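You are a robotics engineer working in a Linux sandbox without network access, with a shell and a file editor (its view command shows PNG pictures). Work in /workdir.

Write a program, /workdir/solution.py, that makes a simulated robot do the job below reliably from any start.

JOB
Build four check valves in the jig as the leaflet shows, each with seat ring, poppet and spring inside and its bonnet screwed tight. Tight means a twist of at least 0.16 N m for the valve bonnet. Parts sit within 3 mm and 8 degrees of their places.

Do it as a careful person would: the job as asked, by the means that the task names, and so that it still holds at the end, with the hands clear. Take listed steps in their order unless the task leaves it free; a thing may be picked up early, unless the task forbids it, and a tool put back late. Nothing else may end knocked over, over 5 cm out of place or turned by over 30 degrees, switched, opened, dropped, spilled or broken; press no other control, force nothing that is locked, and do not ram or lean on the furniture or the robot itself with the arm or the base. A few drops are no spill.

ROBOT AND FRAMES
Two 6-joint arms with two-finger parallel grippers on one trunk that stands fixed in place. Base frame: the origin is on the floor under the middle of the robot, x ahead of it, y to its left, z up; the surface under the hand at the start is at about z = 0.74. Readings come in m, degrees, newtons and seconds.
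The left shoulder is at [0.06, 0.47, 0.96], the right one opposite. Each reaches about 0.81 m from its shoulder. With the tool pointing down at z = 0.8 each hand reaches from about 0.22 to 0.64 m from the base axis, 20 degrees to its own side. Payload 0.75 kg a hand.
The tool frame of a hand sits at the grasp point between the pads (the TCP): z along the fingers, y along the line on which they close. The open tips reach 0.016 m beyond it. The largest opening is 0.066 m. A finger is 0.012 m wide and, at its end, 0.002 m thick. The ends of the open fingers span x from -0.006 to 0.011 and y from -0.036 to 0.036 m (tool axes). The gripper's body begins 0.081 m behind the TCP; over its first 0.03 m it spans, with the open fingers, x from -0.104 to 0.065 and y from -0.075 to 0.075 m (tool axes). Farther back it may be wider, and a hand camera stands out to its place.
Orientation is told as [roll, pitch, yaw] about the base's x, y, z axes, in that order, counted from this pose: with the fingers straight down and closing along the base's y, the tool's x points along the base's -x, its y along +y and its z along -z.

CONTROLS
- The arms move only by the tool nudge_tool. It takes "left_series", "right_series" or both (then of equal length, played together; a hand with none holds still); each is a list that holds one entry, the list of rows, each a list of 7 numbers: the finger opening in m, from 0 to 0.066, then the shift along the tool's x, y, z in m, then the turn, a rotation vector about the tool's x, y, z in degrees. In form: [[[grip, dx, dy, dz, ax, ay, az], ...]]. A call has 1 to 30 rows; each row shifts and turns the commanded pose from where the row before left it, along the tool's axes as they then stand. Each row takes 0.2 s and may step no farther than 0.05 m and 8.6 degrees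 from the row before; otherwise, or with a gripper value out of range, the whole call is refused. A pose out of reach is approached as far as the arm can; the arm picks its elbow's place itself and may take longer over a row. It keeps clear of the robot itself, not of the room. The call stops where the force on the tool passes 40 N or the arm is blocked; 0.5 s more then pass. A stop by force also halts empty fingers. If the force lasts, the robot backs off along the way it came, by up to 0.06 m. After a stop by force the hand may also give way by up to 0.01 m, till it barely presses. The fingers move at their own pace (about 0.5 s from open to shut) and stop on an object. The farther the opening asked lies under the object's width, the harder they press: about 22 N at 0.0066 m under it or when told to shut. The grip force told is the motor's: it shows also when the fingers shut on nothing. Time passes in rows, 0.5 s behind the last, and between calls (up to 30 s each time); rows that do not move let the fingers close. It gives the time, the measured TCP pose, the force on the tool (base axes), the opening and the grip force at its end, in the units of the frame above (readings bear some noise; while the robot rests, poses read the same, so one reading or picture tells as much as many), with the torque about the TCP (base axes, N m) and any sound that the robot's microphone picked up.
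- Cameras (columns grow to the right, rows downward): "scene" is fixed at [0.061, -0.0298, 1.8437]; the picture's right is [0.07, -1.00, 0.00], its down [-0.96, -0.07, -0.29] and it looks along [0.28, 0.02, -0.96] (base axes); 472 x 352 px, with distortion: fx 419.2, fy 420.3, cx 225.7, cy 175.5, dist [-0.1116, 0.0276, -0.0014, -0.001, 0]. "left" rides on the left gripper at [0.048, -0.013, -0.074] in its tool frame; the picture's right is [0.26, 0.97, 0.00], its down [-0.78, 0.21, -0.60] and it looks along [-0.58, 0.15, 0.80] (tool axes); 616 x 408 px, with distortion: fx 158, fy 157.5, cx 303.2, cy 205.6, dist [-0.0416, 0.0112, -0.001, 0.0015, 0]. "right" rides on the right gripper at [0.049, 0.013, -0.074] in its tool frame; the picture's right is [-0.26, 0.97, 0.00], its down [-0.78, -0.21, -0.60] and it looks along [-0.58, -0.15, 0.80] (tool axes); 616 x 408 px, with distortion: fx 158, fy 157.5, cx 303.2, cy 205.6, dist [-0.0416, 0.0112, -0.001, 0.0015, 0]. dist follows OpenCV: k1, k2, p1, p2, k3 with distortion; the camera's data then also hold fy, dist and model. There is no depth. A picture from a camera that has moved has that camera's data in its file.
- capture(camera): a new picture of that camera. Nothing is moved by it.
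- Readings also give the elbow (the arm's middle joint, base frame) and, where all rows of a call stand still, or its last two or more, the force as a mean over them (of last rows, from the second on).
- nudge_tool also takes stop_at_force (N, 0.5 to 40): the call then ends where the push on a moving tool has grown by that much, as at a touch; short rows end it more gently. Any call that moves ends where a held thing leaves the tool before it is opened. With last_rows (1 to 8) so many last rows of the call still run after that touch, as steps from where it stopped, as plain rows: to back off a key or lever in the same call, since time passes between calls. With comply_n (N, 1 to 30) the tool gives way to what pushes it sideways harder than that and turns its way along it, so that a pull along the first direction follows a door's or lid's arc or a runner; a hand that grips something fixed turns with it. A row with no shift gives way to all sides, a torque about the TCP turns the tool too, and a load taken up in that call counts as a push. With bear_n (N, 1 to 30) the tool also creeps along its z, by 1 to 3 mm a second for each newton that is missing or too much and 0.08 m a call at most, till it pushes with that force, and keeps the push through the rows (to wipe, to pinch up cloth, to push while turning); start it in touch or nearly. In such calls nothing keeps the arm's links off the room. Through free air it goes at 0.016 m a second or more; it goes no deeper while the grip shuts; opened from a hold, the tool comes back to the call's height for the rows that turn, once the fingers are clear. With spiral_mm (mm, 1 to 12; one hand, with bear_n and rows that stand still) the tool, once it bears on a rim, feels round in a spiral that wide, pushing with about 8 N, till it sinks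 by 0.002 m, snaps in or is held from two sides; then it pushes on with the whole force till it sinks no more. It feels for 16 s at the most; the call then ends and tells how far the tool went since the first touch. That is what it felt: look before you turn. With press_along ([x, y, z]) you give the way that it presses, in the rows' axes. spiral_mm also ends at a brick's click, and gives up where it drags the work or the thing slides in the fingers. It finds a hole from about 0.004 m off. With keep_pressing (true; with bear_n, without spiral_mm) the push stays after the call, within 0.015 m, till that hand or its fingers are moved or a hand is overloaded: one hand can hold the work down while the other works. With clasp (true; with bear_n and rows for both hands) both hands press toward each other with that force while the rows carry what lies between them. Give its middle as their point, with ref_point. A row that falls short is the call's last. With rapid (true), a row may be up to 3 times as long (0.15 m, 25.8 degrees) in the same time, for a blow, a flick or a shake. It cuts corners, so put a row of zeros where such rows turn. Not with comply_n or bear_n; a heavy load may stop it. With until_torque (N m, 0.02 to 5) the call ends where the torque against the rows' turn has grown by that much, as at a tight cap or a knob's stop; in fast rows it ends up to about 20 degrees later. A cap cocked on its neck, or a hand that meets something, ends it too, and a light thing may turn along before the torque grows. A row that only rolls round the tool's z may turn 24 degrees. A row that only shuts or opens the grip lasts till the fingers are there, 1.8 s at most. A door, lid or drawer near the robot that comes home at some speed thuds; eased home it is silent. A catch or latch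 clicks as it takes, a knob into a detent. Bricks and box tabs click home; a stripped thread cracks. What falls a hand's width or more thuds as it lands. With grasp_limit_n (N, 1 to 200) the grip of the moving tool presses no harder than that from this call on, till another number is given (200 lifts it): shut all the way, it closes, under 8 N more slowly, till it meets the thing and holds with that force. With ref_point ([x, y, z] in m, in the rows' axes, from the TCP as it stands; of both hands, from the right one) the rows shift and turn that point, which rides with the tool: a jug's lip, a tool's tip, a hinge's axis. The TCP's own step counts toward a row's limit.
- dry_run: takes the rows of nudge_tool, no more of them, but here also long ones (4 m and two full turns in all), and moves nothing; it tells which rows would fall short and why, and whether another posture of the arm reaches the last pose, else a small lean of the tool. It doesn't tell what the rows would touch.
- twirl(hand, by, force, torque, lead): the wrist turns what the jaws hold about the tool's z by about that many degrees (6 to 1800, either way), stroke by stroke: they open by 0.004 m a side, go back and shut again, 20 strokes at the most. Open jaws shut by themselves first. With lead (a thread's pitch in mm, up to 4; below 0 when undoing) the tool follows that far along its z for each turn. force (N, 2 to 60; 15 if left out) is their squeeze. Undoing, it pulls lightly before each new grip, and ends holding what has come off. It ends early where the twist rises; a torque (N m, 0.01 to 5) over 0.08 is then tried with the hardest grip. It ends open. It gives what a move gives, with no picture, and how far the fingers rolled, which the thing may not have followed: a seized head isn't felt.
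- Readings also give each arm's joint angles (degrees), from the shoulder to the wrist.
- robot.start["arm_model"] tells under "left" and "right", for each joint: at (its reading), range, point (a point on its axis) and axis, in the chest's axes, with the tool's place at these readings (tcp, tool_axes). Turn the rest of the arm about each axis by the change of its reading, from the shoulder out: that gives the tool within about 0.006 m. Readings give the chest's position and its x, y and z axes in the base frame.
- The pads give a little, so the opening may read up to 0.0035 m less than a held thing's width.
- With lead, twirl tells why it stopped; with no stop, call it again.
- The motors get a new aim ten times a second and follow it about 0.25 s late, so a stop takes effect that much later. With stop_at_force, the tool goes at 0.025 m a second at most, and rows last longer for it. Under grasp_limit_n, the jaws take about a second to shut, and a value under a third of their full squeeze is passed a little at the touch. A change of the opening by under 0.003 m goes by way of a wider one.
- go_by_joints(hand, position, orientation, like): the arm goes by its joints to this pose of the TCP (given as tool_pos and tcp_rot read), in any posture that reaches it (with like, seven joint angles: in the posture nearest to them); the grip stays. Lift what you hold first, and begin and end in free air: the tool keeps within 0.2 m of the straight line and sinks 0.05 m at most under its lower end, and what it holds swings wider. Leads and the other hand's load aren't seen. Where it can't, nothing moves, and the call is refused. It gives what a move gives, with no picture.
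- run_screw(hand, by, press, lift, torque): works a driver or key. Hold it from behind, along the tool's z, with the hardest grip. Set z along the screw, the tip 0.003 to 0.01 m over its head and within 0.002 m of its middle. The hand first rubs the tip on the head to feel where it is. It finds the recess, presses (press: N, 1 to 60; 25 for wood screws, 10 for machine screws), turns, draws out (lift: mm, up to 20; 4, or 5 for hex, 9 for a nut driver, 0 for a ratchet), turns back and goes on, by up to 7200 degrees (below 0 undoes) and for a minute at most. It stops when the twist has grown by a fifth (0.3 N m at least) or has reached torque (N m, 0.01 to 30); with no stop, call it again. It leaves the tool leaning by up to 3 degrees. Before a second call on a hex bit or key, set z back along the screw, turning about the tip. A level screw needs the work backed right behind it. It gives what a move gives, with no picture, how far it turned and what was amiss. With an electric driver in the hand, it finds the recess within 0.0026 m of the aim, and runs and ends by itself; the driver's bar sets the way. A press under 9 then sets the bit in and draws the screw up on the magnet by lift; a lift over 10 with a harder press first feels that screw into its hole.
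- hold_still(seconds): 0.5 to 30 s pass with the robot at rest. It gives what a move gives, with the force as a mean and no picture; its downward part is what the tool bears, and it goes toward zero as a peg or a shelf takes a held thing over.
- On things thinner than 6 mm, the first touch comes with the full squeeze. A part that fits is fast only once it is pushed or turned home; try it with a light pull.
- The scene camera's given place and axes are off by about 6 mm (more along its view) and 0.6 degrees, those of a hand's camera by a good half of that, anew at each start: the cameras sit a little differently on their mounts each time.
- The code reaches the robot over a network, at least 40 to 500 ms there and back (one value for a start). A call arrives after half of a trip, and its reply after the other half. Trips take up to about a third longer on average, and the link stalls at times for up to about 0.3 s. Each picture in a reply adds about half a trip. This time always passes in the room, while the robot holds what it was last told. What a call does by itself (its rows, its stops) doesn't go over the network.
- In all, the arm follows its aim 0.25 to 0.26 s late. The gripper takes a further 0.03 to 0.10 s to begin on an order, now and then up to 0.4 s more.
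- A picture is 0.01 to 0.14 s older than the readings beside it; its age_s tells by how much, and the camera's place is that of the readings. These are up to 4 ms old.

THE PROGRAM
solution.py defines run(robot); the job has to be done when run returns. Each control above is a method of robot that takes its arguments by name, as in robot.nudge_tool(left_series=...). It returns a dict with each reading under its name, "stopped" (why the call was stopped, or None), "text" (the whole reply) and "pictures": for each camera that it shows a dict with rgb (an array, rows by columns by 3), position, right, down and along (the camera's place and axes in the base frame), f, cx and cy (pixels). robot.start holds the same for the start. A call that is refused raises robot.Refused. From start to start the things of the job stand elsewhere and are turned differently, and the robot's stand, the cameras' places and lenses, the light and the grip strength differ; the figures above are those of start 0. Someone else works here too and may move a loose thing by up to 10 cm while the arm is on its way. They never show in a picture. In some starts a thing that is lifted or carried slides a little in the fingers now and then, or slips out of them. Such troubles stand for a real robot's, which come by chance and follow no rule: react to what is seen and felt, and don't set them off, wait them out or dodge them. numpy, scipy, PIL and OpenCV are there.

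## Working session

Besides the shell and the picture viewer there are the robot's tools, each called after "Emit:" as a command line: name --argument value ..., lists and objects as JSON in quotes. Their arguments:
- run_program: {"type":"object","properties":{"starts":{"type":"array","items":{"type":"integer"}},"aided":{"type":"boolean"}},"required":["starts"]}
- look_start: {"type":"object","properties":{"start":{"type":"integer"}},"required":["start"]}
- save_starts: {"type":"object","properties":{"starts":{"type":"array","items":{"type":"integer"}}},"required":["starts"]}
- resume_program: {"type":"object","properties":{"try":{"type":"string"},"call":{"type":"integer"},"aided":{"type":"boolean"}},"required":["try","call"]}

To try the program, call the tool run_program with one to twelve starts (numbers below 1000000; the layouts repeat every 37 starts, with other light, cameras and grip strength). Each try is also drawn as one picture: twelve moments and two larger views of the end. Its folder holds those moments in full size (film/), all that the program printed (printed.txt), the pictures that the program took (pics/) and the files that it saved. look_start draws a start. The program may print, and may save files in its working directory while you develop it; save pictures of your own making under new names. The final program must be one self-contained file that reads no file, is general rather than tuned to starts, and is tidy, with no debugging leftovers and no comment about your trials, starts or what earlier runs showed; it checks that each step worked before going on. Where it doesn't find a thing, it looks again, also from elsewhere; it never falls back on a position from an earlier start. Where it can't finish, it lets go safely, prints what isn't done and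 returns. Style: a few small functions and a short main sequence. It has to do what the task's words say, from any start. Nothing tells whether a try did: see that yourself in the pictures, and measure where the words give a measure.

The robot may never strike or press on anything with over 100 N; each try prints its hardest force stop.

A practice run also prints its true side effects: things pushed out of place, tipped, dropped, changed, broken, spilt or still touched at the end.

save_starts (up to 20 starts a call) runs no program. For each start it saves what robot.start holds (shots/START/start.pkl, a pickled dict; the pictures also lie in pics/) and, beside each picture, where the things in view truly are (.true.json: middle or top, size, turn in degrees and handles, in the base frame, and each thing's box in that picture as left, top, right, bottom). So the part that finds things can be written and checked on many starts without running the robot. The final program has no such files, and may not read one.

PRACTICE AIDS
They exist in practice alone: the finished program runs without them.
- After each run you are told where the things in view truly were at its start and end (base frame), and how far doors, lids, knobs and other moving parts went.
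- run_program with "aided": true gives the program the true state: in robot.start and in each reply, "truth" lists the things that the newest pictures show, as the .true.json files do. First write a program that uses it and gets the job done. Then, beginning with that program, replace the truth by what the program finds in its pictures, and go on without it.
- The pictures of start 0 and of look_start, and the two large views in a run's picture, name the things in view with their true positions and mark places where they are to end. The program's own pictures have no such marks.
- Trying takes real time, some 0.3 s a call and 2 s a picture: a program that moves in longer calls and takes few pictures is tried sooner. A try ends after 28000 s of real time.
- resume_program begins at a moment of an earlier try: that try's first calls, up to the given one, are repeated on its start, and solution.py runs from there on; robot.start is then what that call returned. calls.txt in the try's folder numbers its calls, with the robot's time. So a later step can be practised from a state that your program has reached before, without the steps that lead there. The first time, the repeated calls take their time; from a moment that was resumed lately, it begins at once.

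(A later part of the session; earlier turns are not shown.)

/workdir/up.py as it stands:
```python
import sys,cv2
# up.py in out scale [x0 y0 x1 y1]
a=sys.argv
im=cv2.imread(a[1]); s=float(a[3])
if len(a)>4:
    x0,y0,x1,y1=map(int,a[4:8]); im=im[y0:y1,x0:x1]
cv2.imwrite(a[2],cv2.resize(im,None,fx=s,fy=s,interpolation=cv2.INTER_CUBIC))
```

```bash
cd /workdir; ls runs/004_start0 runs/004_start0/pics; cut -c1-400 runs/004_start0/printed.txt; head -5 runs/004_start0/calls.txt
```

```text
runs/004_start0:
calls.txt
film
film.png
log.pkl
pics
printed.txt
solution.py

runs/004_start0/pics:
000_left.json
000_left.png
000_right.json
000_right.png
000_scene.json
000_scene.png
002_scene.json
002_scene.png
004_left.json
004_left.png
006_left.json
006_left.png
008_left.json
008_left.png
011_left.json
011_left.png
013_left.json
013_left.png
015_left.json
015_left.png
017_left.json
017_left.png
019_left.json
019_left.png
022_left.json
022_left.png
024_left.json
024_left.png
026_left.json
026_left.png
057_left.json
057_left.png
059_left.json
059_left.png
062_left.json
062_left.png
move right [ 0.35 -0.45  1.  ] [0, 0, 0] -> [0.3519, -0.4479, 0.9972] [0.5, 0.6, 0.2] [11.7, 1.1, 3.1] None 2.6 []
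time_s: 2.6
left_tool_pos: [0.3361, 0.1124, 0.9861]
left_tcp_rot: [0.6, 0.3, -0.1]
left_force: [-2.7, 4.0, -2.0]
left_moment: [-0.19, -0.19, 0.05]
left_gripper_width: 0.0659
left_grasp_force: 0.0
left_joint angles: [52.4, 19.5, 0.0, 77.5, -0.1, 83.6, 52.2]
left_elbow: [0.1559, 0.346, 1.223]
right_tool_pos: [0.3519, -0.4479, 0.9972]
right_tcp_rot: [0.5, 0.6, 0.2]
right_force: [11.7, 1.1, 3.1]
right_moment: [-0.1, 0.18, -0.03]
right_gripper_width: 0.0659
right_grasp_force: 0.0
right_joint angles: [4.0, -10.7, 0.0, 114.0, 0.6, 77.3, 3.6]
right_elbow: [0.0631, -0.47, 1.2662]
right joints allow a turn about the tool's z of: [170.0, -170.0]
chest position: [-0.0001, 0.0, 0.96]
chest axes: [[1.0, 0.0, 0.0], [0.0, 1.0, 0.0], [0.0, 0.0, 1.0]]
dict_keys(['stopped', 'text', 'time_s', 'left_tool_pos', 'left_tcp_rot', 'left_force', 'left_moment', 'left_gripper_width', 'left_grasp_force', 'left_joint angles', 'left_elbow', 'right_tool_pos', 'right_tcp_rot', 'right_force', 'right_moment', 'right_gripper_width', 'right_grasp_force', 'right_joint angles', 'right_elbow', "right joints allow a turn about the tool's z of", 'chest position', 'ches
taken
dict_keys(['stopped', 'text', 'taken', 'truth', 'pictures'])
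[{'name': 'valve body', 'centre': [0.386, 0.234, 0.764], 'size': [0.032, 0.037, 0.04], 'yaw': -102.0, 'tilt': 0, 'foot_top_z': [0.744, 0.784]}, {'name': 'valve body', 'centre': [0.511, 0.287, 0.764], 'size': [0.032, 0.037, 0.04], 'yaw': 156.0, 'tilt': 0, 'foot_top_z': [0.744, 0.784]}, {'name': 'valve body', 'centre': [0.421, 0.019, 0.76], 'size': [0.032, 0.037, 0.04], 'yaw': 100.0, 'tilt': 0, 'foo
move left [0.4  0.05 0.92] [0, 0, 0] -> [0.3965, 0.0494, 0.9235] [-0.2, -0.2, -0.1] [-13.0, 14.1, -3.1] None 4.2 []
move left [0.4  0.05 0.92] [0, 0, 0] -> [0.4007, 0.0494, 0.9204] [-0.1, -0.2, -0.2] [-12.7, 14.7, -2.8] None 5.2 []
move left [0.4  0.05 0.92] [0, 0, 0] -> [0.4016, 0.0506, 0.9202] [0.2, 0.2, 0.0] [-12.5, 13.5, -0.9] None 6.3 []
move left [0.45 0.   0.85] [0, 0, 0] -> [0.4384, 0.0118, 0.8484] [0.9, 0.8, 0.2] [5.2, -6.8, -0.4] None 8.1 []
move left [0.52 0.   0.8 ] [0, 0, 0] -> [0.4407, 0.0105, 0.8436] [0.6, 0.6, 0.2] [5.4, -8.8, -3.5] None 9.0 []
move left [0.4  0.   0.82] [0, 0, 0] -> [0.4006, 0.0026, 0.8203] [0.2, 0.2, 0.0] [14.7, -19.3, -2.8] None 10.2 []
move left [0.6  0.04 0.93] [0, -10, 0] -> [0.4555, 0.0142, 0.8527] [0.0, -2.3, 0.2] [3.8, -5.6, -0.9] None 11.8 []
move left [ 0.6  -0.06  0.93] [0, -10, 0] -> [0.458, 0.0128, 0.8664] [-0.9, -3.4, 0.3] [-5.7, 5.7, 2.7] None 12.8 []
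move left [0.45 0.   0.9 ] [0, 20, 0] -> [0.4585, 0.0122, 0.8677] [-1.1, -3.5, 0.3] [-4.4, 5.1, 1.4] None 13.8 []
move left [0.45 0.   0.9 ] [0, 0, 45] -> [0.4571, 0.0137, 0.8574] [-0.4, -2.8, 3.7] [-0.7, 0.4, -2.8] None 14.9 []
move left [0.45 0.   0.9 ] [0, 0, -45] -> [0.4537, 0.018, 0.8474] [1.2, -1.7, 0.5] [9.5, -12.0, -3.1] None 15.8 []
zero [0.4544, 0.017, 0.8512] [0.7, -2.0, 0.4]
zero [0.4544, 0.017, 0.8514] [0.7, -2.0, 0.4]
zero [0.4544, 0.0169, 0.8515] [0.7, -2.0, 0.4]
zero [0.4544, 0.0169, 0.8517] [0.7, -2.1, 0.4]
zero [0.4547, 0.0169, 0.852] [0.7, -2.1, 0.4]
x1 [0.4547, 0.0169, 0.8522] [0.7, -2.1, 0.4]
x1 [0.4538, 0.0177, 0.8505] [0.8, -1.9, 0.4]
x1 [0.4527, 0.0189, 0.851] [0.8, -1.9, 0.4]
x1 [0.4524, 0.0185, 0.8519] [0.7, -2.0, 0.3]
x1 [0.4512, 0.0178, 0.852] [0.7, -2.1, 0.2]
x1 [0.4496, 0.0189, 0.8509] [0.8, -1.9, 0.2]
x1 [0.4493, 0.0187, 0.8512] [0.8, -1.9, 0.2]
x1 [0.4476, 0.018, 0.8502] [0.7, -2.0, 0.2]
x1 [0.4464, 0.0175, 0.8506] [0.7, -2.0, 0.2]
x1 [0.446, 0.018, 0.8501] [0.7, -2.0, 0.2]
y1 [0.4452, 0.0188, 0.8496] [0.7, -2.0, 0.1]
y1 [0.4446, 0.0194, 0.8508] [0.7, -2.0, 0.1]
y1 [0.4442, 0.0198, 0.8515] [0.7, -2.0, 0.1]
y1 [0.4432, 0.0211, 0.8517] [0.7, -2.0, 0.1]
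y1 [0.4427, 0.0215, 0.851] [0.7, -2.0, 0.1]
y1 [0.4426, 0.0217, 0.8508] [0.7, -2.0, 0.1]
y1 [0.4428, 0.0227, 0.8516] [0.7, -2.0, 0.2]
y1 [0.4423, 0.0239, 0.8514] [0.7, -2.0, 0.2]
y1 [0.4431, 0.0251, 0.8515] [0.7, -2.0, 0.2]
y1 [0.4432, 0.0252, 0.8517] [0.7, -2.0, 0.2]
g 0.04 0.1 38.2
g 0.02 0.0 39.4
g 0.0 17.6 40.6
{'stopped': None, 'text': 'left hand would fall short: row 1 (row 1: joint 2 at its end (1 is at the shoulder); short by 0.477 m and 0.0 degrees; no clear posture reaches the last pose from here)', 'left hand would fall short': 'row 1 (row 1: joint 2 at its end (1 is at the shoulder); short by 0.477 m and 0.0 degrees; no clear posture reaches the last pose from here)', 'truth': [{'name': 'valve bo
1 2.6 s nudge_tool
2 2.7 s capture
3 4.2 s nudge_tool
4 4.3 s capture
5 5.2 s nudge_tool
```

View /workdir/runs/004_start0/film.png

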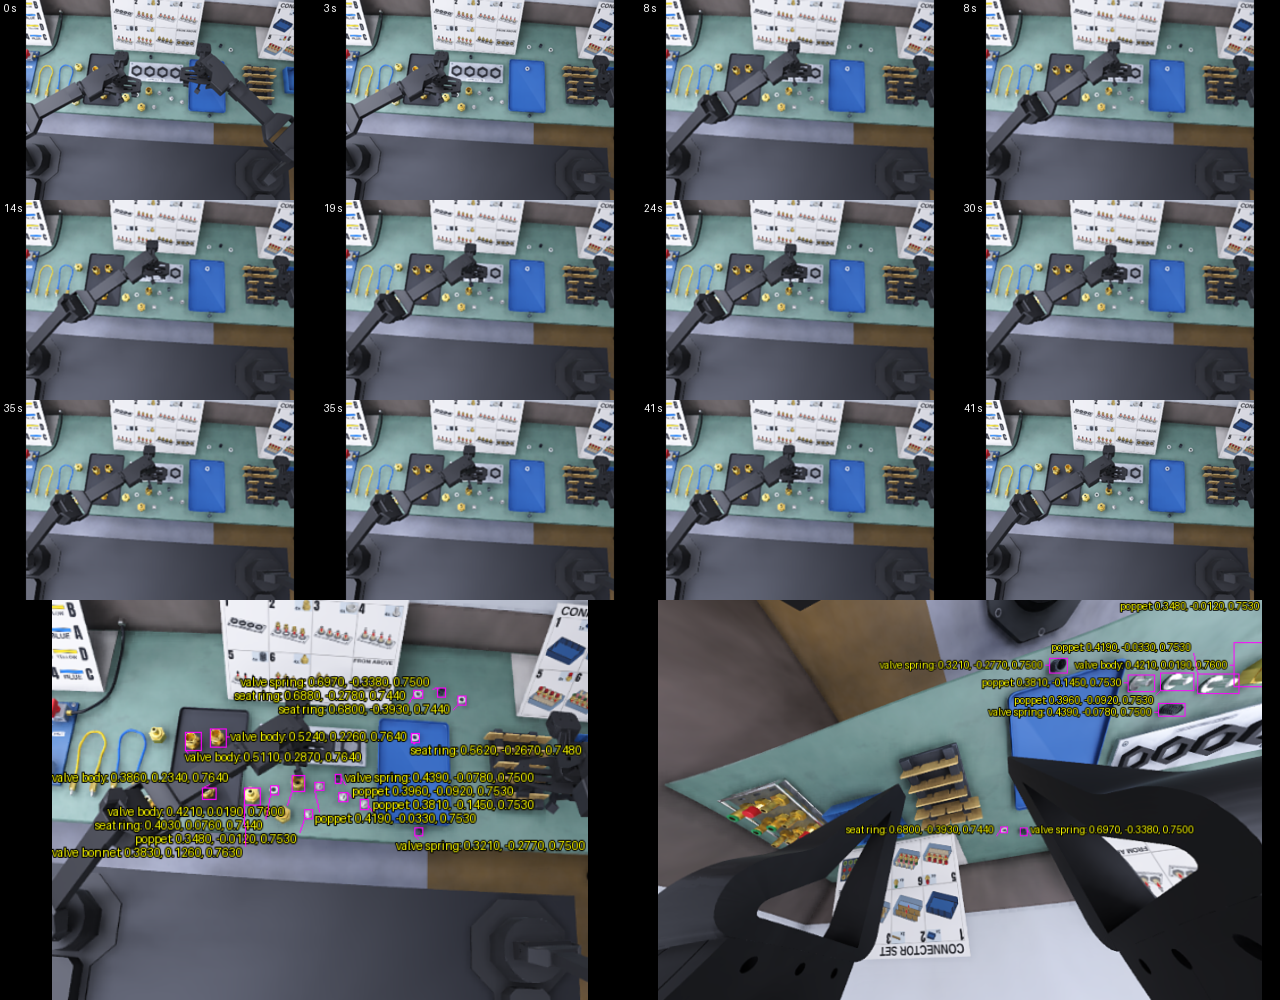

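```bash
cd /workdir; python3 up.py runs/004_start0/pics/015_left.png v/a.png 2.5; python3 up.py runs/004_start0/pics/062_left.png v/b.png 2.5; python3 - <<'E'
import pickle
L=pickle.load(open('/workdir/runs/004_start0/log.pkl','rb'))
for n,k,r in L:
    if n=='nudge_tool' and len(r['text'].split('\n'))>20: print(r['stopped'],[l for l in r['text'].split('\n') if not l.startswith(('left_','right_','chest','time'))], r['left_joint angles'])
print([t for t in L[-2][2]['truth'] if 'box' in t])
E
```

```text
None ['left hand out of reach, approached as far as the arm can: row 4 (row 4: the arm is stretched; short by 0.02 m and 0.0 degrees)', "left joints allow a turn about the tool's z of: [220.0, -120.0]"] [50.4, 67.6, 0.0, 16.9, 0.1, 96.8, 50.6]
None ['left hand out of reach, approached as far as the arm can: row 1 (row 1: joint 2 at its end (1 is at the shoulder); short by 0.023 m and 0.0 degrees)', "left joints allow a turn about the tool's z of: [220.0, -120.0]"] [50.3, 68.7, 0.0, 15.5, 0.1, 96.6, 50.5]
None ['left hand out of reach, approached as far as the arm can: row 3 (row 3: joint 2 at its end (1 is at the shoulder); short by 0.021 m and 1.0 degrees)', "left joints allow a turn about the tool's z of: [220.0, -120.0]"] [49.6, 68.1, 0.0, 15.0, -1.7, 95.5, 49.6]
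None ['left hand out of reach, approached as far as the arm can: row 1 (row 1: joint 2 at its end (1 is at the shoulder); short by 0.026 m and 1.0 degrees)', "left joints allow a turn about the tool's z of: [220.0, -120.0]"] [49.6, 67.3, 0.0, 14.1, -2.0, 95.8, 49.6]
None ['left hand out of reach, approached as far as the arm can: row 1 (row 1: joint 2 at its end (1 is at the shoulder); short by 0.013 m and 8.0 degrees)', "left joints allow a turn about the tool's z of: [220.0, -120.0]"] [49.6, 67.3, 0.0, 13.8, -2.0, 95.8, 49.6]
None ['left hand out of reach, approached as far as the arm can: row 1 (row 1: joint 2 at its end (1 is at the shoulder); short by 0.004 m and 4.0 degrees)', "left joints allow a turn about the tool's z of: [220.0, -120.0]"] [49.6, 68.2, 0.0, 14.0, -2.0, 95.9, 53.0]
None ['left hand out of reach, approached as far as the arm can: row 1 (row 1: the arm is stretched; short by 0.004 m and 3.0 degrees)', "left joints allow a turn about the tool's z of: [220.0, -120.0]"] [49.6, 67.8, 0.0, 16.6, -2.0, 95.4, 49.9]
None ["left joints allow a turn about the tool's z of: [220.0, -120.0]"] [49.6, 67.1, 0.0, 17.4, -2.0, 94.8, 49.8]
None ["left joints allow a turn about the tool's z of: [220.0, -120.0]"] [49.6, 67.0, 0.0, 17.5, -2.0, 94.8, 49.8]
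None ["left joints allow a turn about the tool's z of: [220.0, -120.0]"] [49.6, 67.0, 0.0, 17.5, -2.0, 94.8, 49.8]
None ["left joints allow a turn about the tool's z of: [220.0, -120.0]"] [49.6, 67.0, 0.0, 17.5, -2.0, 94.7, 49.8]
None ["left joints allow a turn about the tool's z of: [220.0, -120.0]"] [49.6, 66.9, 0.0, 17.5, -2.0, 94.7, 49.8]
None ["left joints allow a turn about the tool's z of: [220.0, -120.0]"] [49.9, 57.3, 0.0, 36.6, -2.0, 85.4, 50.2]
None ["left joints allow a turn about the tool's z of: [220.0, -120.0]"] [49.9, 57.2, 0.0, 36.8, -2.0, 85.3, 50.2]
None ["left joints allow a turn about the tool's z of: [220.0, -120.0]"] [49.9, 57.2, 0.0, 36.7, -2.0, 85.3, 50.2]
[]
```

View /workdir/v/a.png

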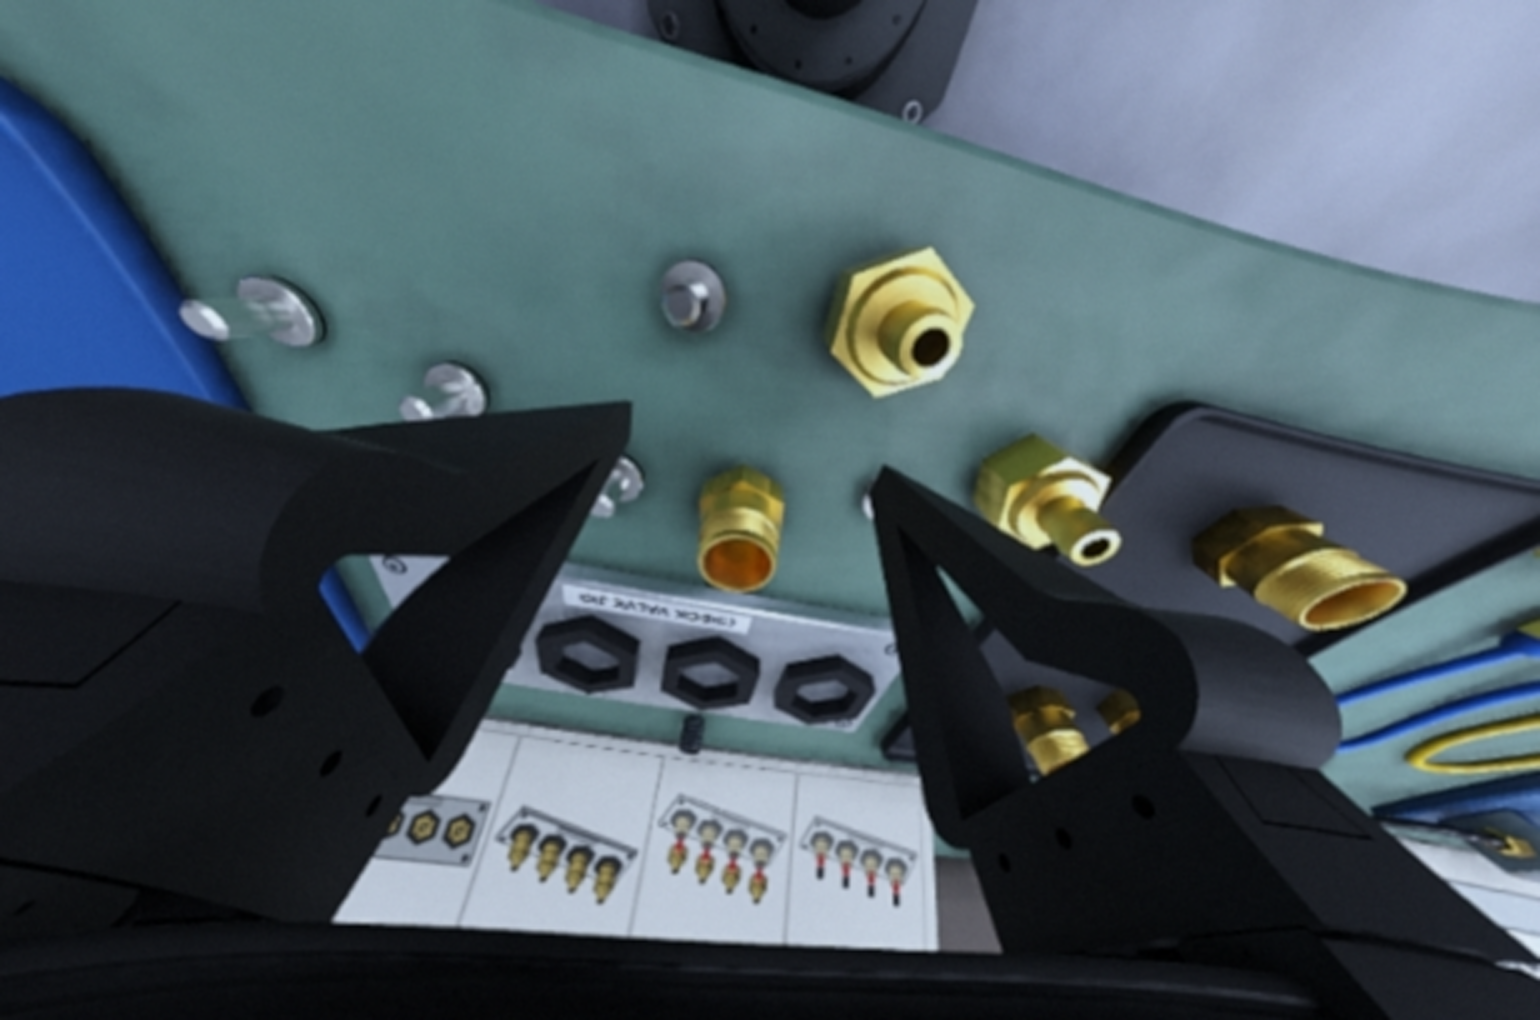

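View /workdir/v/b.png

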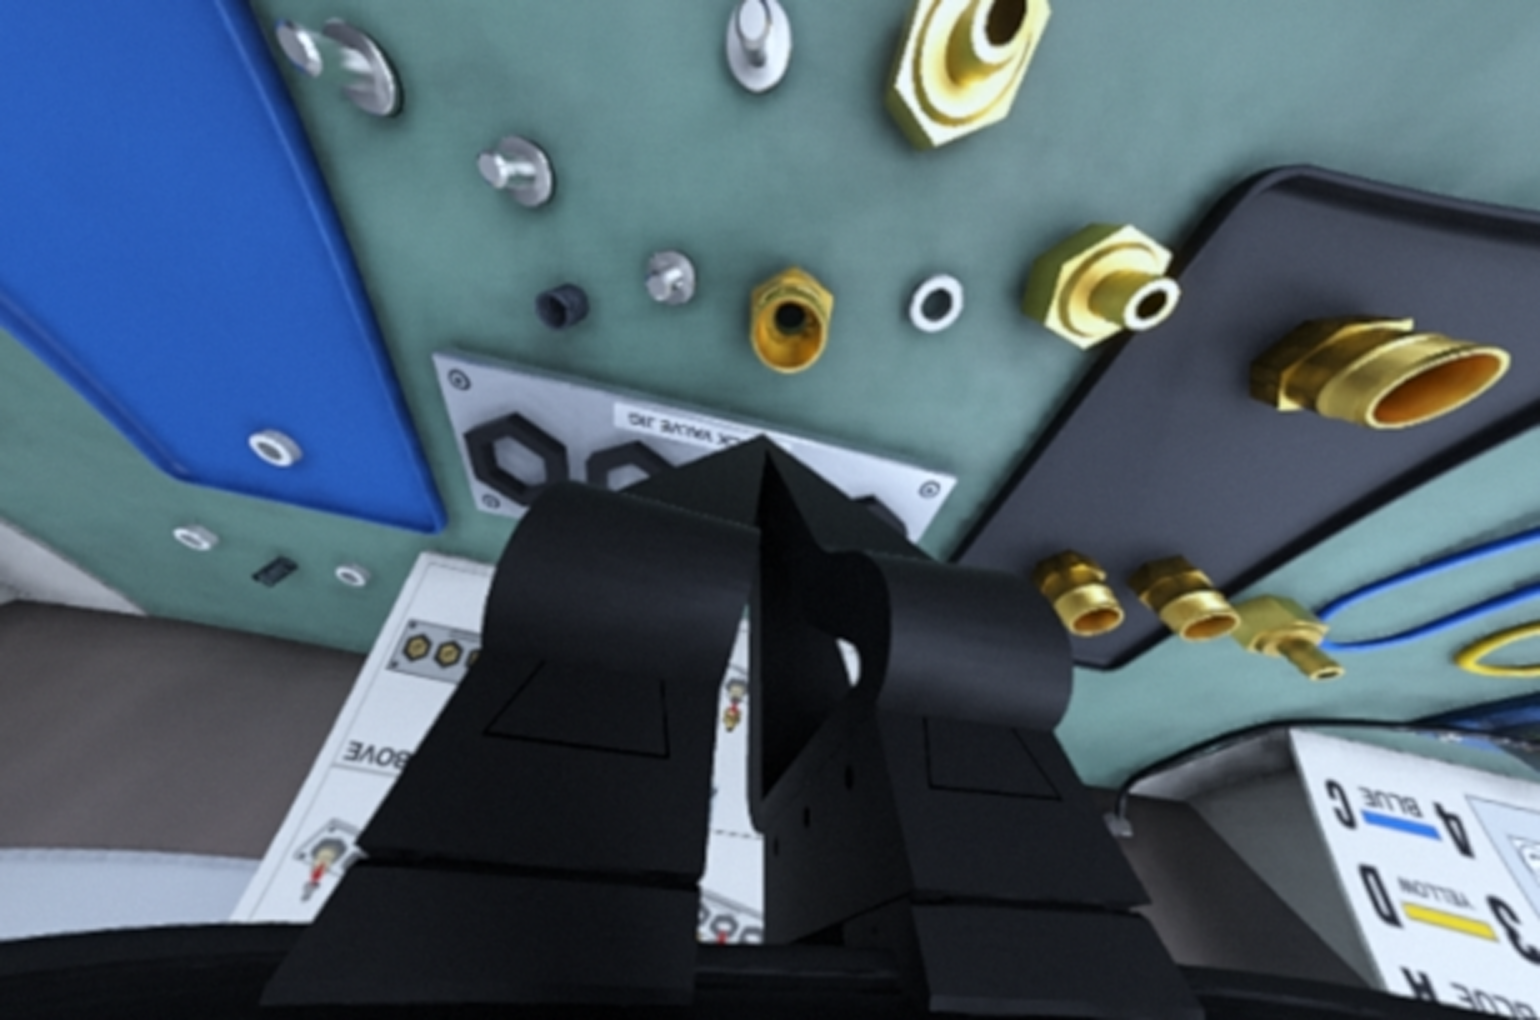

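```bash
cd /workdir; cat > lib.py <<'E'
import numpy as np, cv2, pickle, json
from scipy.spatial.transform import Rotation as Rot
np.set_printoptions(precision=4,suppress=True,linewidth=200)
R0=np.diag([-1.,1,-1])
def rpy(a): return Rot.from_euler('xyz',a,degrees=True).as_matrix()@R0
def camR(c):
    M=np.array([c['right'],c['down'],c['along']]).T
    u,s,v=np.linalg.svd(M); return u@v
def project(c,P,R=None,t=None):
    R=camR(c) if R is None else R; t=np.array(c['position']) if t is None else t
    q=(np.asarray(P)-t)@R
    z=np.maximum(q[...,2],1e-3); x=q[...,0]/z; y=q[...,1]/z
    k1,k2,p1,p2,k3=c['dist']; r2=x*x+y*y; d=1+k1*r2+k2*r2*r2
    return np.stack([c['f']*(x*d+2*p1*x*y+p2*(r2+2*x*x))+c['cx'],c['fy']*(y*d+p1*(r2+2*y*y)+2*p2*x*y)+c['cy']],-1)
def topview(c,z=0.74,res=0.002,xr=(0.2,0.85),yr=(-0.6,0.6),R=None,t=None):
    X,Y=np.meshgrid(np.arange(xr[1],xr[0],-res),np.arange(yr[1],yr[0],-res),indexing='ij')
    uv=project(c,np.stack([X,Y,np.full_like(X,z)],-1),R,t).astype(np.float32)
    return cv2.remap(c['rgb'],uv[...,0],uv[...,1],cv2.INTER_CUBIC)
def start(s): return pickle.load(open(f'/workdir/shots/{s}/start.pkl','rb'))
def save(n,im): cv2.imwrite(n,im[...,::-1] if im.ndim==3 else im)
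E
python3 - <<'E'
from lib import *
ims=[]
for s in range(37):
    im=topview(start(s)['pictures']['scene'],0.748,0.0035).copy()
    for x in (0.45,0.5,0.55): cv2.line(im,(120,int((0.85-x)/0.0035)),(222,int((0.85-x)/0.0035)),(255,0,0),1) if x==0.5 else None
    cv2.line(im,(171,60),(171,140),(255,0,0),1)
    cv2.putText(im,str(s),(5,25),0,0.8,(255,0,0),2); ims.append(im)
while len(ims)<40: ims.append(np.zeros_like(ims[0]))
save('v/a.png',np.vstack([np.hstack(ims[i:i+5]) for i in range(0,40,5)]))
E
```

```text
(no output)
```

View /workdir/v/a.png

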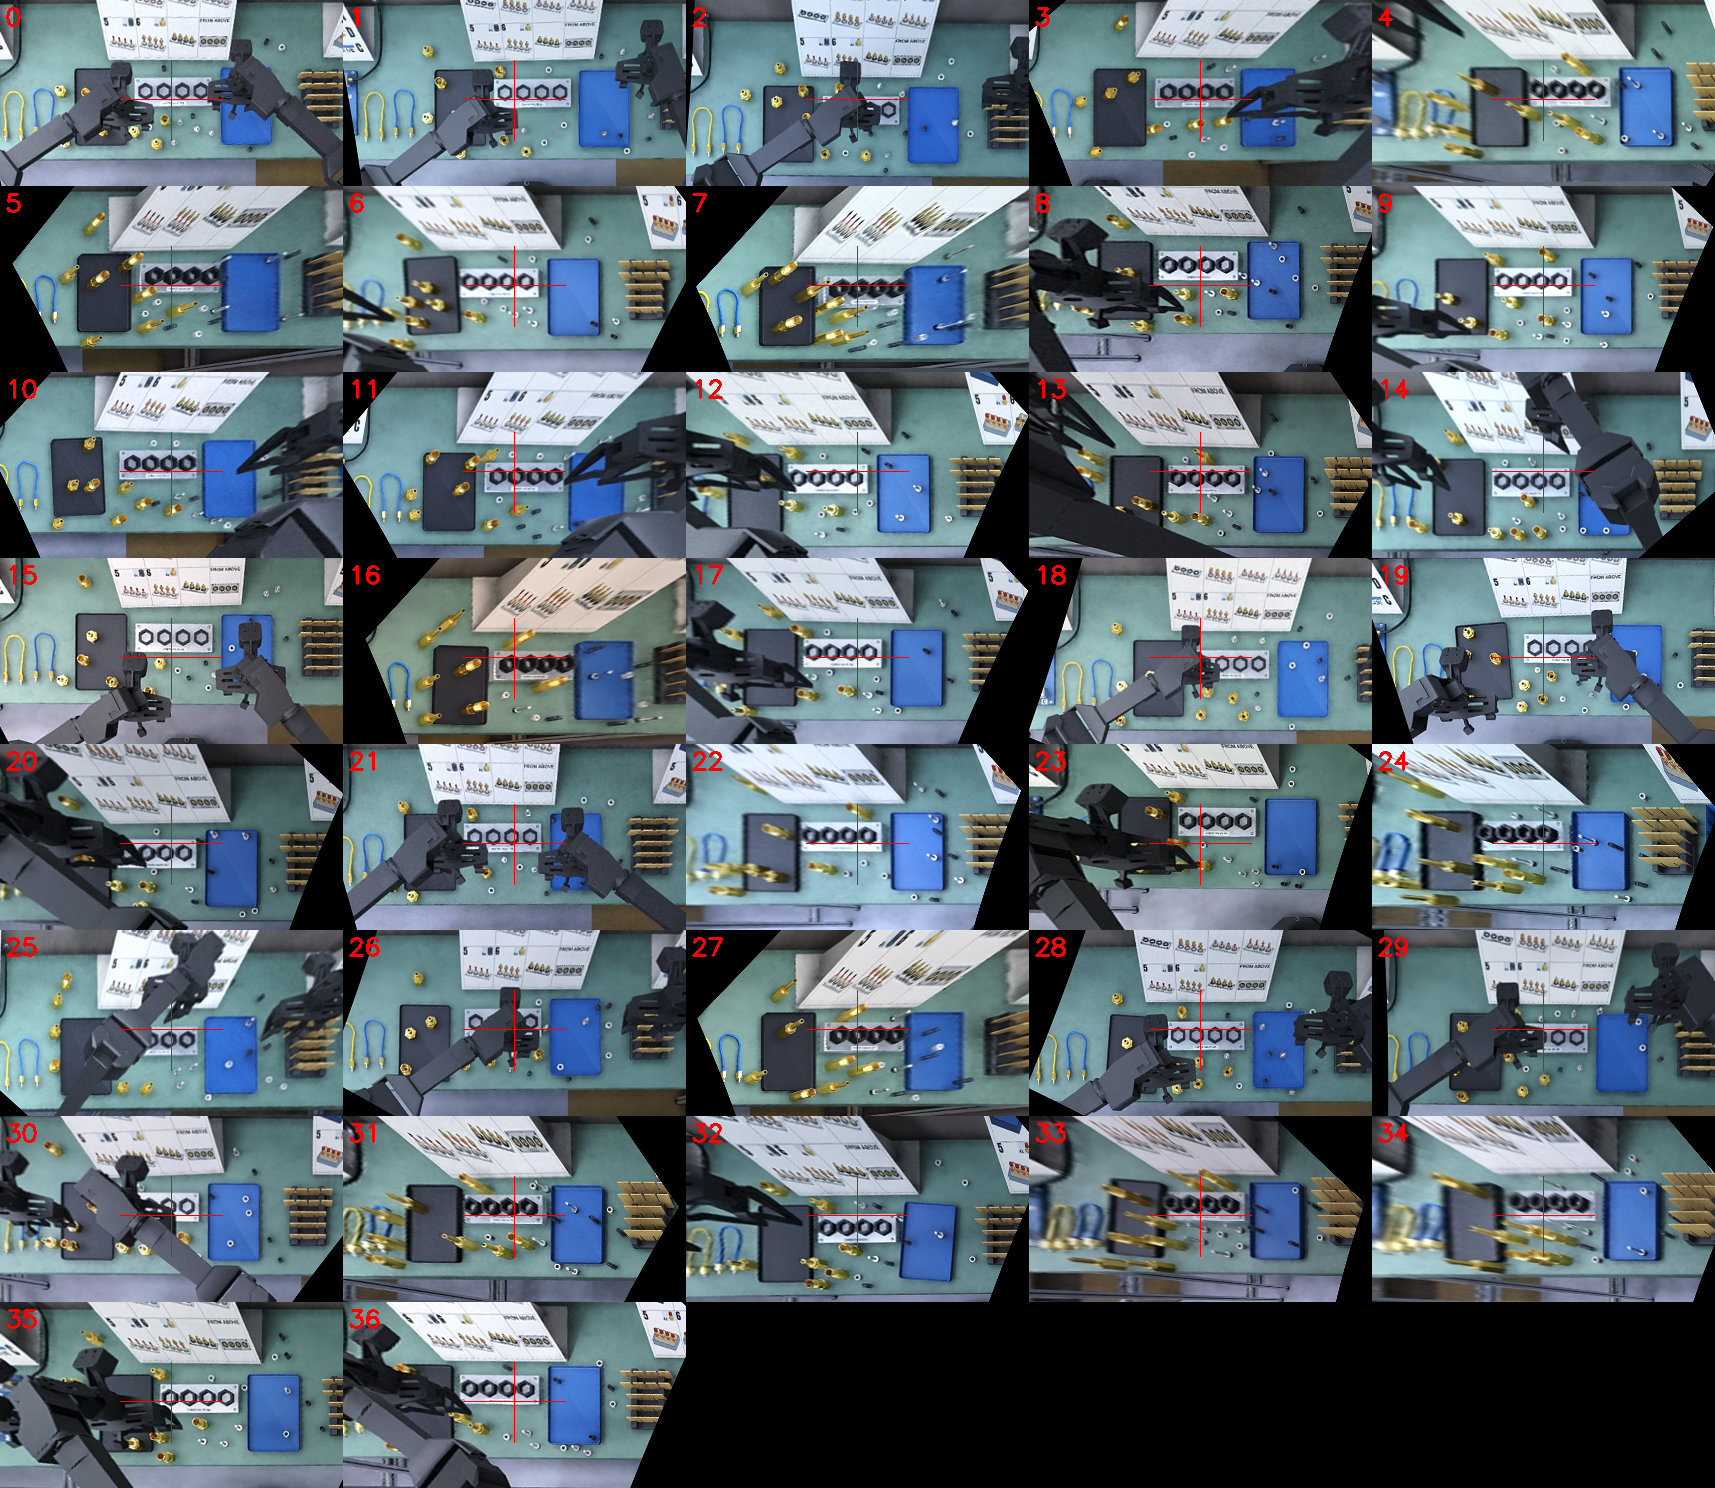

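```bash
cd /workdir; cat > fitbox.py <<'E'
from lib import *
from scipy.optimize import least_squares
def corners(t,mode):
    s=np.array(t['size'])/2; a=np.radians(t['yaw'])
    c=np.array([[i,j,k] for i in(-1,1) for j in (-1,1) for k in (-1,1)])*s
    return c@Rot.from_euler('z',a).as_matrix().T+t['centre']
def fit(c,T,mode=0):
    T=[t for t in T if 'box' in t and 10<t['box'][0] and t['box'][2]<606 and t['box'][1]>5]
    if len(T)<4: return None
    R=camR(c); p=np.array(c['position'])
    def res(x):
        Rn=Rot.from_rotvec(x[:3]).as_matrix()@R; out=[]
        for t in T:
            uv=project(c,np.array(t['centre']),Rn,p+x[3:]); b=np.array(t['box'],float)
            out+=list(uv-(b[:2]+b[2:])/2)
        return np.array(out)
    r=least_squares(res,np.zeros(6),loss='soft_l1',f_scale=0.7,x_scale=[1,1,1,.3,.3,.3])
    return r.x,np.sqrt(np.mean(r.fun**2)),len(T)
if __name__=='__main__':
  for h in ['left','right']:
    for s in range(37):
        d=start(s); c=d['pictures'][h]; T=json.load(open(f'shots/{s}/pics/000_{h}.true.json'))['things']
        f=fit(c,T)
        if f:
            x=f[0]; tcp=np.array(d[h+'_tool_pos']); dt=Rot.from_rotvec(x[:3]).apply(tcp-c['position'])+c['position']+x[3:]-tcp
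            a=np.radians(d[h+'_joint angles'][0])*(-1 if h=='left' else 1); Z=Rot.from_euler('z',-a)
            print(h,s,'rot(rad,tan,z)',Z.apply(np.degrees(x[:3])).round(1),'dtcp',(Z.apply(dt)*1000).round(0),'rms %.2f'%f[1],f[2],d[h+'_joint angles'])
E
python3 fitbox.py
```

```text
left 0 rot(rad,tan,z) [-2.6 -2.8 -2. ] dtcp [ 12. -10.  10.] rms 0.54 11 [52.4, 19.5, 0.0, 77.6, -0.1, 83.6, 52.2]
left 1 rot(rad,tan,z) [-0.1  2.1  2. ] dtcp [-0.  4.  5.] rms 0.53 7 [55.7, 36.1, 0.0, 44.7, 0.1, 100.0, 55.7]
left 2 rot(rad,tan,z) [ 2.7 -0.6 -1.1] dtcp [ 8. -3. -1.] rms 0.48 11 [55.6, 35.0, 0.0, 48.8, 0.0, 97.3, 55.5]
left 3 rot(rad,tan,z) [ 2.2  1.5 -0.2] dtcp [ 6. 11.  0.] rms 0.62 11 [39.8, 4.6, 0.0, 80.5, 0.0, 95.4, 39.8]
left 4 rot(rad,tan,z) [ 3.1 -4.4  0.7] dtcp [  6. -11.  -0.] rms 0.66 8 [56.3, 37.6, 0.0, 53.9, 0.0, 89.4, 56.2]
left 5 rot(rad,tan,z) [-0.2  1.   2.3] dtcp [4. 5. 5.] rms 0.59 12 [50.8, 10.9, 0.0, 78.8, 0.0, 91.1, 50.7]
left 6 rot(rad,tan,z) [2.4 1.4 2.1] dtcp [-3.  5.  3.] rms 0.78 8 [21.4, 10.0, 0.0, 86.8, 0.0, 83.8, 21.3]
left 7 rot(rad,tan,z) [2.  1.3 2.1] dtcp [-3.  4.  5.] rms 0.50 10 [40.1, 5.3, 0.0, 83.5, -0.1, 91.8, 40.0]
left 8 rot(rad,tan,z) [-0.3  1.   1. ] dtcp [-3.  5. -3.] rms 1.06 9 [51.9, 16.8, 0.0, 80.2, 0.0, 83.7, 51.7]
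left 9 rot(rad,tan,z) [-2.6  1.7  0.5] dtcp [ 3.  8. -5.] rms 0.45 13 [49.7, 3.9, 0.0, 82.3, -0.1, 94.2, 49.7]
left 10 rot(rad,tan,z) [ 2.8  1.3 -0.3] dtcp [ 0. -1.  6.] rms 0.50 13 [50.5, 9.8, 0.0, 72.6, 0.0, 98.2, 50.4]
left 11 rot(rad,tan,z) [2.4 0.8 0.1] dtcp [-1. -2.  0.] rms 0.56 10 [49.6, 3.3, 0.0, 83.3, 0.0, 94.1, 49.6]
left 12 rot(rad,tan,z) [-0.6  2.6  1.6] dtcp [-0.  7.  0.] rms 0.60 10 [41.2, 10.2, 0.0, 86.8, 0.0, 83.7, 41.2]
left 13 rot(rad,tan,z) [-0.5  0.8 -4.1] dtcp [ -4. -13.   9.] rms 0.97 10 [40.9, 9.3, 0.0, 90.1, 0.1, 81.2, 40.8]
left 14 rot(rad,tan,z) [-2.4  0.1 -2.4] dtcp [2. 2. 1.] rms 0.44 13 [61.0, 20.0, 0.0, 63.3, 0.0, 97.5, 60.8]
left 15 rot(rad,tan,z) [ 1.1 -0.6 -2.4] dtcp [-1.  1. -1.] rms 0.51 10 [62.6, 33.7, 0.0, 37.9, 0.0, 109.3, 62.5]
left 16 rot(rad,tan,z) [ 4.2 -1.8  3.7] dtcp [ 3.  4. -5.] rms 0.77 8 [56.9, 40.3, 0.0, 49.2, 0.0, 91.5, 56.8]
left 17 rot(rad,tan,z) [-3.   1.9  2. ] dtcp [-3.  1.  6.] rms 0.89 12 [40.4, 7.7, 0.0, 93.6, 0.0, 79.4, 40.4]
left 18 rot(rad,tan,z) [-0.1  0.5 -0.3] dtcp [ 4. -0. -3.] rms 0.82 7 [56.6, 38.7, 0.0, 51.9, 0.0, 90.3, 56.4]
left 19 rot(rad,tan,z) [-3.1  1.1  2.6] dtcp [-2. -4. 11.] rms 0.56 13 [59.9, 11.2, 0.0, 74.5, 0.1, 95.1, 59.7]
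left 20 rot(rad,tan,z) [ 3.2 -0.5  1.3] dtcp [ 3.  3. -1.] rms 0.86 10 [41.3, 10.7, 0.0, 85.4, 0.0, 84.7, 41.2]
left 21 rot(rad,tan,z) [-2.   0.4  1.2] dtcp [-4. -3.  3.] rms 0.44 12 [52.2, 18.3, 0.0, 69.8, 0.0, 92.6, 52.1]
left 22 rot(rad,tan,z) [ 0.7  1.  -1.3] dtcp [ 1.  1. -4.] rms 0.68 10 [50.7, 10.2, 0.0, 79.8, 0.1, 90.7, 50.6]
left 23 rot(rad,tan,z) [ 0.9  2.9 -0.6] dtcp [11. -3.  9.] rms 0.54 10 [51.9, 16.8, 0.0, 73.8, 0.2, 90.1, 51.8]
left 24 rot(rad,tan,z) [-1.7  0.2 -0.6] dtcp [-1. -2. -3.] rms 1.12 10 [51.2, 13.5, 0.0, 83.8, 0.1, 83.4, 51.1]
left 25 rot(rad,tan,z) [ 2.6  0.9 -0.8] dtcp [-5. -2.  8.] rms 0.82 9 [42.2, 14.1, 0.0, 82.0, 0.0, 84.8, 42.1]
left 26 rot(rad,tan,z) [-3.2 -1.  -3.7] dtcp [ 3. -3.  1.] rms 0.66 11 [54.8, 30.4, 0.0, 61.2, 0.0, 89.3, 54.7]
left 27 rot(rad,tan,z) [2.  0.5 4.4] dtcp [ 6. -4.  5.] rms 0.55 14 [60.2, 15.2, 0.0, 70.6, 0.0, 95.0, 60.2]
left 28 rot(rad,tan,z) [-4.5  0.6  3.4] dtcp [-2.  6.  2.] rms 0.62 11 [60.2, 15.2, 0.0, 66.5, 0.1, 99.0, 60.1]
left 29 rot(rad,tan,z) [ 3.5 -0.3  2.5] dtcp [ 4. -2. -4.] rms 0.62 10 [53.6, 24.9, 0.0, 65.5, 0.0, 90.3, 53.4]
left 30 rot(rad,tan,z) [ 1.9 -0.  -2.4] dtcp [ 4. -6.  7.] rms 0.84 12 [42.5, 15.6, 0.0, 83.0, 0.0, 82.1, 42.4]
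left 31 rot(rad,tan,z) [2.1 2.8 1.6] dtcp [-1.  8. -1.] rms 1.57 10 [51.7, 16.6, 0.0, 82.5, 0.0, 81.6, 51.7]
left 32 rot(rad,tan,z) [-2.8 -1.2 -3.1] dtcp [-4. -3.  4.] rms 0.86 11 [52.6, 20.6, 0.0, 77.5, 0.1, 82.7, 52.5]
left 33 rot(rad,tan,z) [-1.8  2.7 -0.8] dtcp [5. 7. 9.] rms 1.10 9 [52.3, 18.8, 0.0, 77.9, 0.0, 84.1, 52.2]
left 34 rot(rad,tan,z) [-1.5 -1.8  4.2] dtcp [-1. -7. -5.] rms 1.17 10 [55.8, 35.3, 0.0, 53.2, 0.0, 92.4, 55.7]
left 35 rot(rad,tan,z) [-0.1  1.9 -3.7] dtcp [-6.  2.  7.] rms 0.17 7 [55.0, 31.5, 0.0, 58.3, 0.0, 91.2, 54.9]
left 36 rot(rad,tan,z) [ 3.8 -0.3  1.9] dtcp [7. 0. 1.] rms 0.78 11 [51.2, 13.3, 0.0, 73.9, 0.0, 93.7, 51.0]
right 0 rot(rad,tan,z) [-1.3 -0.1 -1.5] dtcp [ 7. -0. -6.] rms 0.58 13 [42.6, 15.4, 0.0, 81.6, 0.0, 83.8, 42.4]
right 1 rot(rad,tan,z) [-5.4 -1.8 -2.3] dtcp [-2.  1. -1.] rms 0.53 8 [15.1, 15.4, 0.0, 83.2, 0.1, 82.2, 15.0]
right 2 rot(rad,tan,z) [ 0.  -0.  -2.2] dtcp [-0. -2.  1.] rms 1.12 10 [17.1, 2.7, 0.0, 98.6, -0.1, 79.2, 17.0]
right 3 rot(rad,tan,z) [ 1.3 -0.6 -1.4] dtcp [-2.  2. 12.] rms 1.36 13 [61.1, 20.9, 0.0, 65.2, 0.1, 94.6, 60.9]
right 4 rot(rad,tan,z) [-1.4  0.6  3.4] dtcp [6. 0. 4.] rms 0.59 12 [24.4, -5.1, 0.0, 106.3, 0.1, 79.3, 24.2]
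right 5 rot(rad,tan,z) [ 3.  -1.2 -1.1] dtcp [-12.   4.   7.] rms 1.30 14 [52.3, 19.1, 0.0, 65.8, 0.0, 95.9, 52.2]
right 6 rot(rad,tan,z) [-0.9 -0.7 -2.1] dtcp [5. 3. 6.] rms 0.42 11 [60.9, 20.9, 0.0, 57.5, 0.0, 102.4, 60.9]
right 7 rot(rad,tan,z) [ 0.1 -4.2  3.4] dtcp [ 4. 13.  4.] rms 0.90 15 [51.6, 15.1, 0.0, 70.5, 0.0, 95.1, 51.5]
right 8 rot(rad,tan,z) [ 2.4 -0.5  1.1] dtcp [4. 2. 3.] rms 1.13 13 [41.5, 11.4, 0.0, 84.4, 0.0, 84.9, 41.4]
right 9 rot(rad,tan,z) [-1.1 -0.2 -1.1] dtcp [ 7. -1.  3.] rms 0.43 13 [61.3, 22.3, 0.0, 62.1, 0.0, 96.3, 61.1]
right 10 rot(rad,tan,z) [ 4.  -0.8  0.8] dtcp [1. 2. 8.] rms 0.60 15 [51.2, 13.0, 0.0, 76.5, -0.1, 91.2, 51.1]
right 11 rot(rad,tan,z) [0.2 2.2 1.5] dtcp [-2. -6.  3.] rms 0.30 13 [50.7, 10.0, 0.0, 75.0, 0.0, 95.6, 50.5]
right 12 rot(rad,tan,z) [ 3.6 -1.5 -0.4] dtcp [2. 3. 3.] rms 0.53 13 [51.6, 15.6, 0.0, 70.5, 0.0, 94.6, 51.6]
right 13 rot(rad,tan,z) [1.  2.2 1.2] dtcp [-5. -9.  1.] rms 1.93 14 [52.1, 18.2, 0.0, 66.8, 0.0, 95.7, 52.0]
right 14 rot(rad,tan,z) [ 2.6  1.9 -0.1] dtcp [-2. -3.  2.] rms 0.75 12 [34.2, 14.5, 0.0, 84.7, -0.1, 81.5, 34.0]
right 15 rot(rad,tan,z) [-4.7  0.6  1.5] dtcp [ 6. -3.  1.] rms 0.85 14 [39.7, 3.8, 0.0, 82.9, 0.1, 93.8, 39.6]
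right 16 rot(rad,tan,z) [-1.8 -0.2  0.9] dtcp [ 5. -4. -1.] rms 0.54 14 [39.2, 1.6, 0.0, 92.4, 0.0, 86.6, 39.1]
right 17 rot(rad,tan,z) [-2.  -1.4  0.3] dtcp [-4.  0. -3.] rms 0.47 11 [54.0, 27.0, 0.0, 67.1, 0.0, 86.7, 53.9]
right 18 rot(rad,tan,z) [ 2.6 -2.8  0.4] dtcp [ 0. -1. -0.] rms 0.93 11 [2.5, -6.9, 0.0, 94.0, -0.1, 93.4, 2.4]
right 19 rot(rad,tan,z) [-1.9  1.1  2.2] dtcp [ 1. -4.  8.] rms 0.51 15 [41.9, 13.1, 0.0, 83.6, 0.0, 83.9, 41.9]
right 20 rot(rad,tan,z) [-3.   1.7  2. ] dtcp [ 2. -5.  2.] rms 0.52 13 [50.8, 11.5, 0.0, 76.2, 0.2, 93.0, 50.7]
right 21 rot(rad,tan,z) [-2.2 -0.7  0.5] dtcp [3. 0. 3.] rms 0.54 13 [50.8, 11.1, 0.0, 80.7, 0.0, 89.1, 50.7]
right 22 rot(rad,tan,z) [-0.8 -0.6 -2.1] dtcp [0. 2. 2.] rms 0.50 14 [51.0, 12.1, 0.0, 76.6, 0.0, 92.0, 50.9]
right 23 rot(rad,tan,z) [-1.2 -0.   1.3] dtcp [ 0.  0. -2.] rms 0.44 15 [41.4, 10.5, 0.0, 83.1, 0.0, 87.0, 41.2]
right 24 rot(rad,tan,z) [-1.3 -2.8  1.1] dtcp [-2.  4.  3.] rms 0.80 14 [50.8, 11.0, 0.0, 83.6, 0.0, 86.1, 50.7]
right 25 rot(rad,tan,z) [-1.1  1.1  1.1] dtcp [ -3. -10.   2.] rms 2.27 13 [51.0, 12.4, 0.0, 84.6, 0.1, 83.7, 50.8]
right 26 rot(rad,tan,z) [3.5 0.9 0.3] dtcp [ 7. -0.  8.] rms 0.40 13 [34.8, 4.7, 0.0, 81.1, 0.0, 95.0, 34.7]
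right 27 rot(rad,tan,z) [0.3 0.  1.5] dtcp [-0.  3.  6.] rms 0.44 9 [28.9, 12.2, 0.0, 85.3, 0.0, 83.3, 28.8]
right 28 rot(rad,tan,z) [ 1.  -1.9 -3.1] dtcp [-3.  5. -3.] rms 0.68 14 [32.6, 4.2, 0.0, 88.7, -0.1, 87.7, 32.5]
right 29 rot(rad,tan,z) [-0.2 -0.8  0.5] dtcp [-3. -0.  1.] rms 0.57 10 [30.7, 13.8, 0.0, 81.9, 0.0, 85.1, 30.6]
right 30 rot(rad,tan,z) [ 3.3 -0.  -4.6] dtcp [-8.  0.  3.] rms 0.38 13 [52.3, 18.8, 0.0, 68.3, 0.0, 93.7, 52.2]
right 31 rot(rad,tan,z) [ 2.4  1.4 -3.1] dtcp [-11.   2.   4.] rms 0.35 12 [41.5, 11.0, 0.0, 82.2, 0.0, 87.4, 41.2]
right 32 rot(rad,tan,z) [-1.1 -3.8  0.4] dtcp [-1.  6. -0.] rms 0.75 13 [41.0, 9.4, 0.0, 83.8, 0.1, 87.5, 40.9]
right 33 rot(rad,tan,z) [-5.  -0.5  2.6] dtcp [ 2. -1. -4.] rms 1.15 14 [43.8, 20.2, 0.0, 78.1, 0.1, 82.4, 43.7]
right 34 rot(rad,tan,z) [-2.1 -0.5 -0.1] dtcp [-3. -6.  1.] rms 1.00 11 [21.8, 10.7, 0.0, 91.4, 0.3, 78.6, 21.7]
right 35 rot(rad,tan,z) [-3.6 -2.4  5.1] dtcp [8. 2. 2.] rms 0.45 15 [39.4, 2.5, 0.0, 93.0, 0.0, 85.0, 39.2]
right 36 rot(rad,tan,z) [-0.1  0.5 -0.2] dtcp [ -2. -12.  -0.] rms 0.59 13 [51.3, 13.4, 0.0, 73.5, 0.0, 93.7, 51.2]
```

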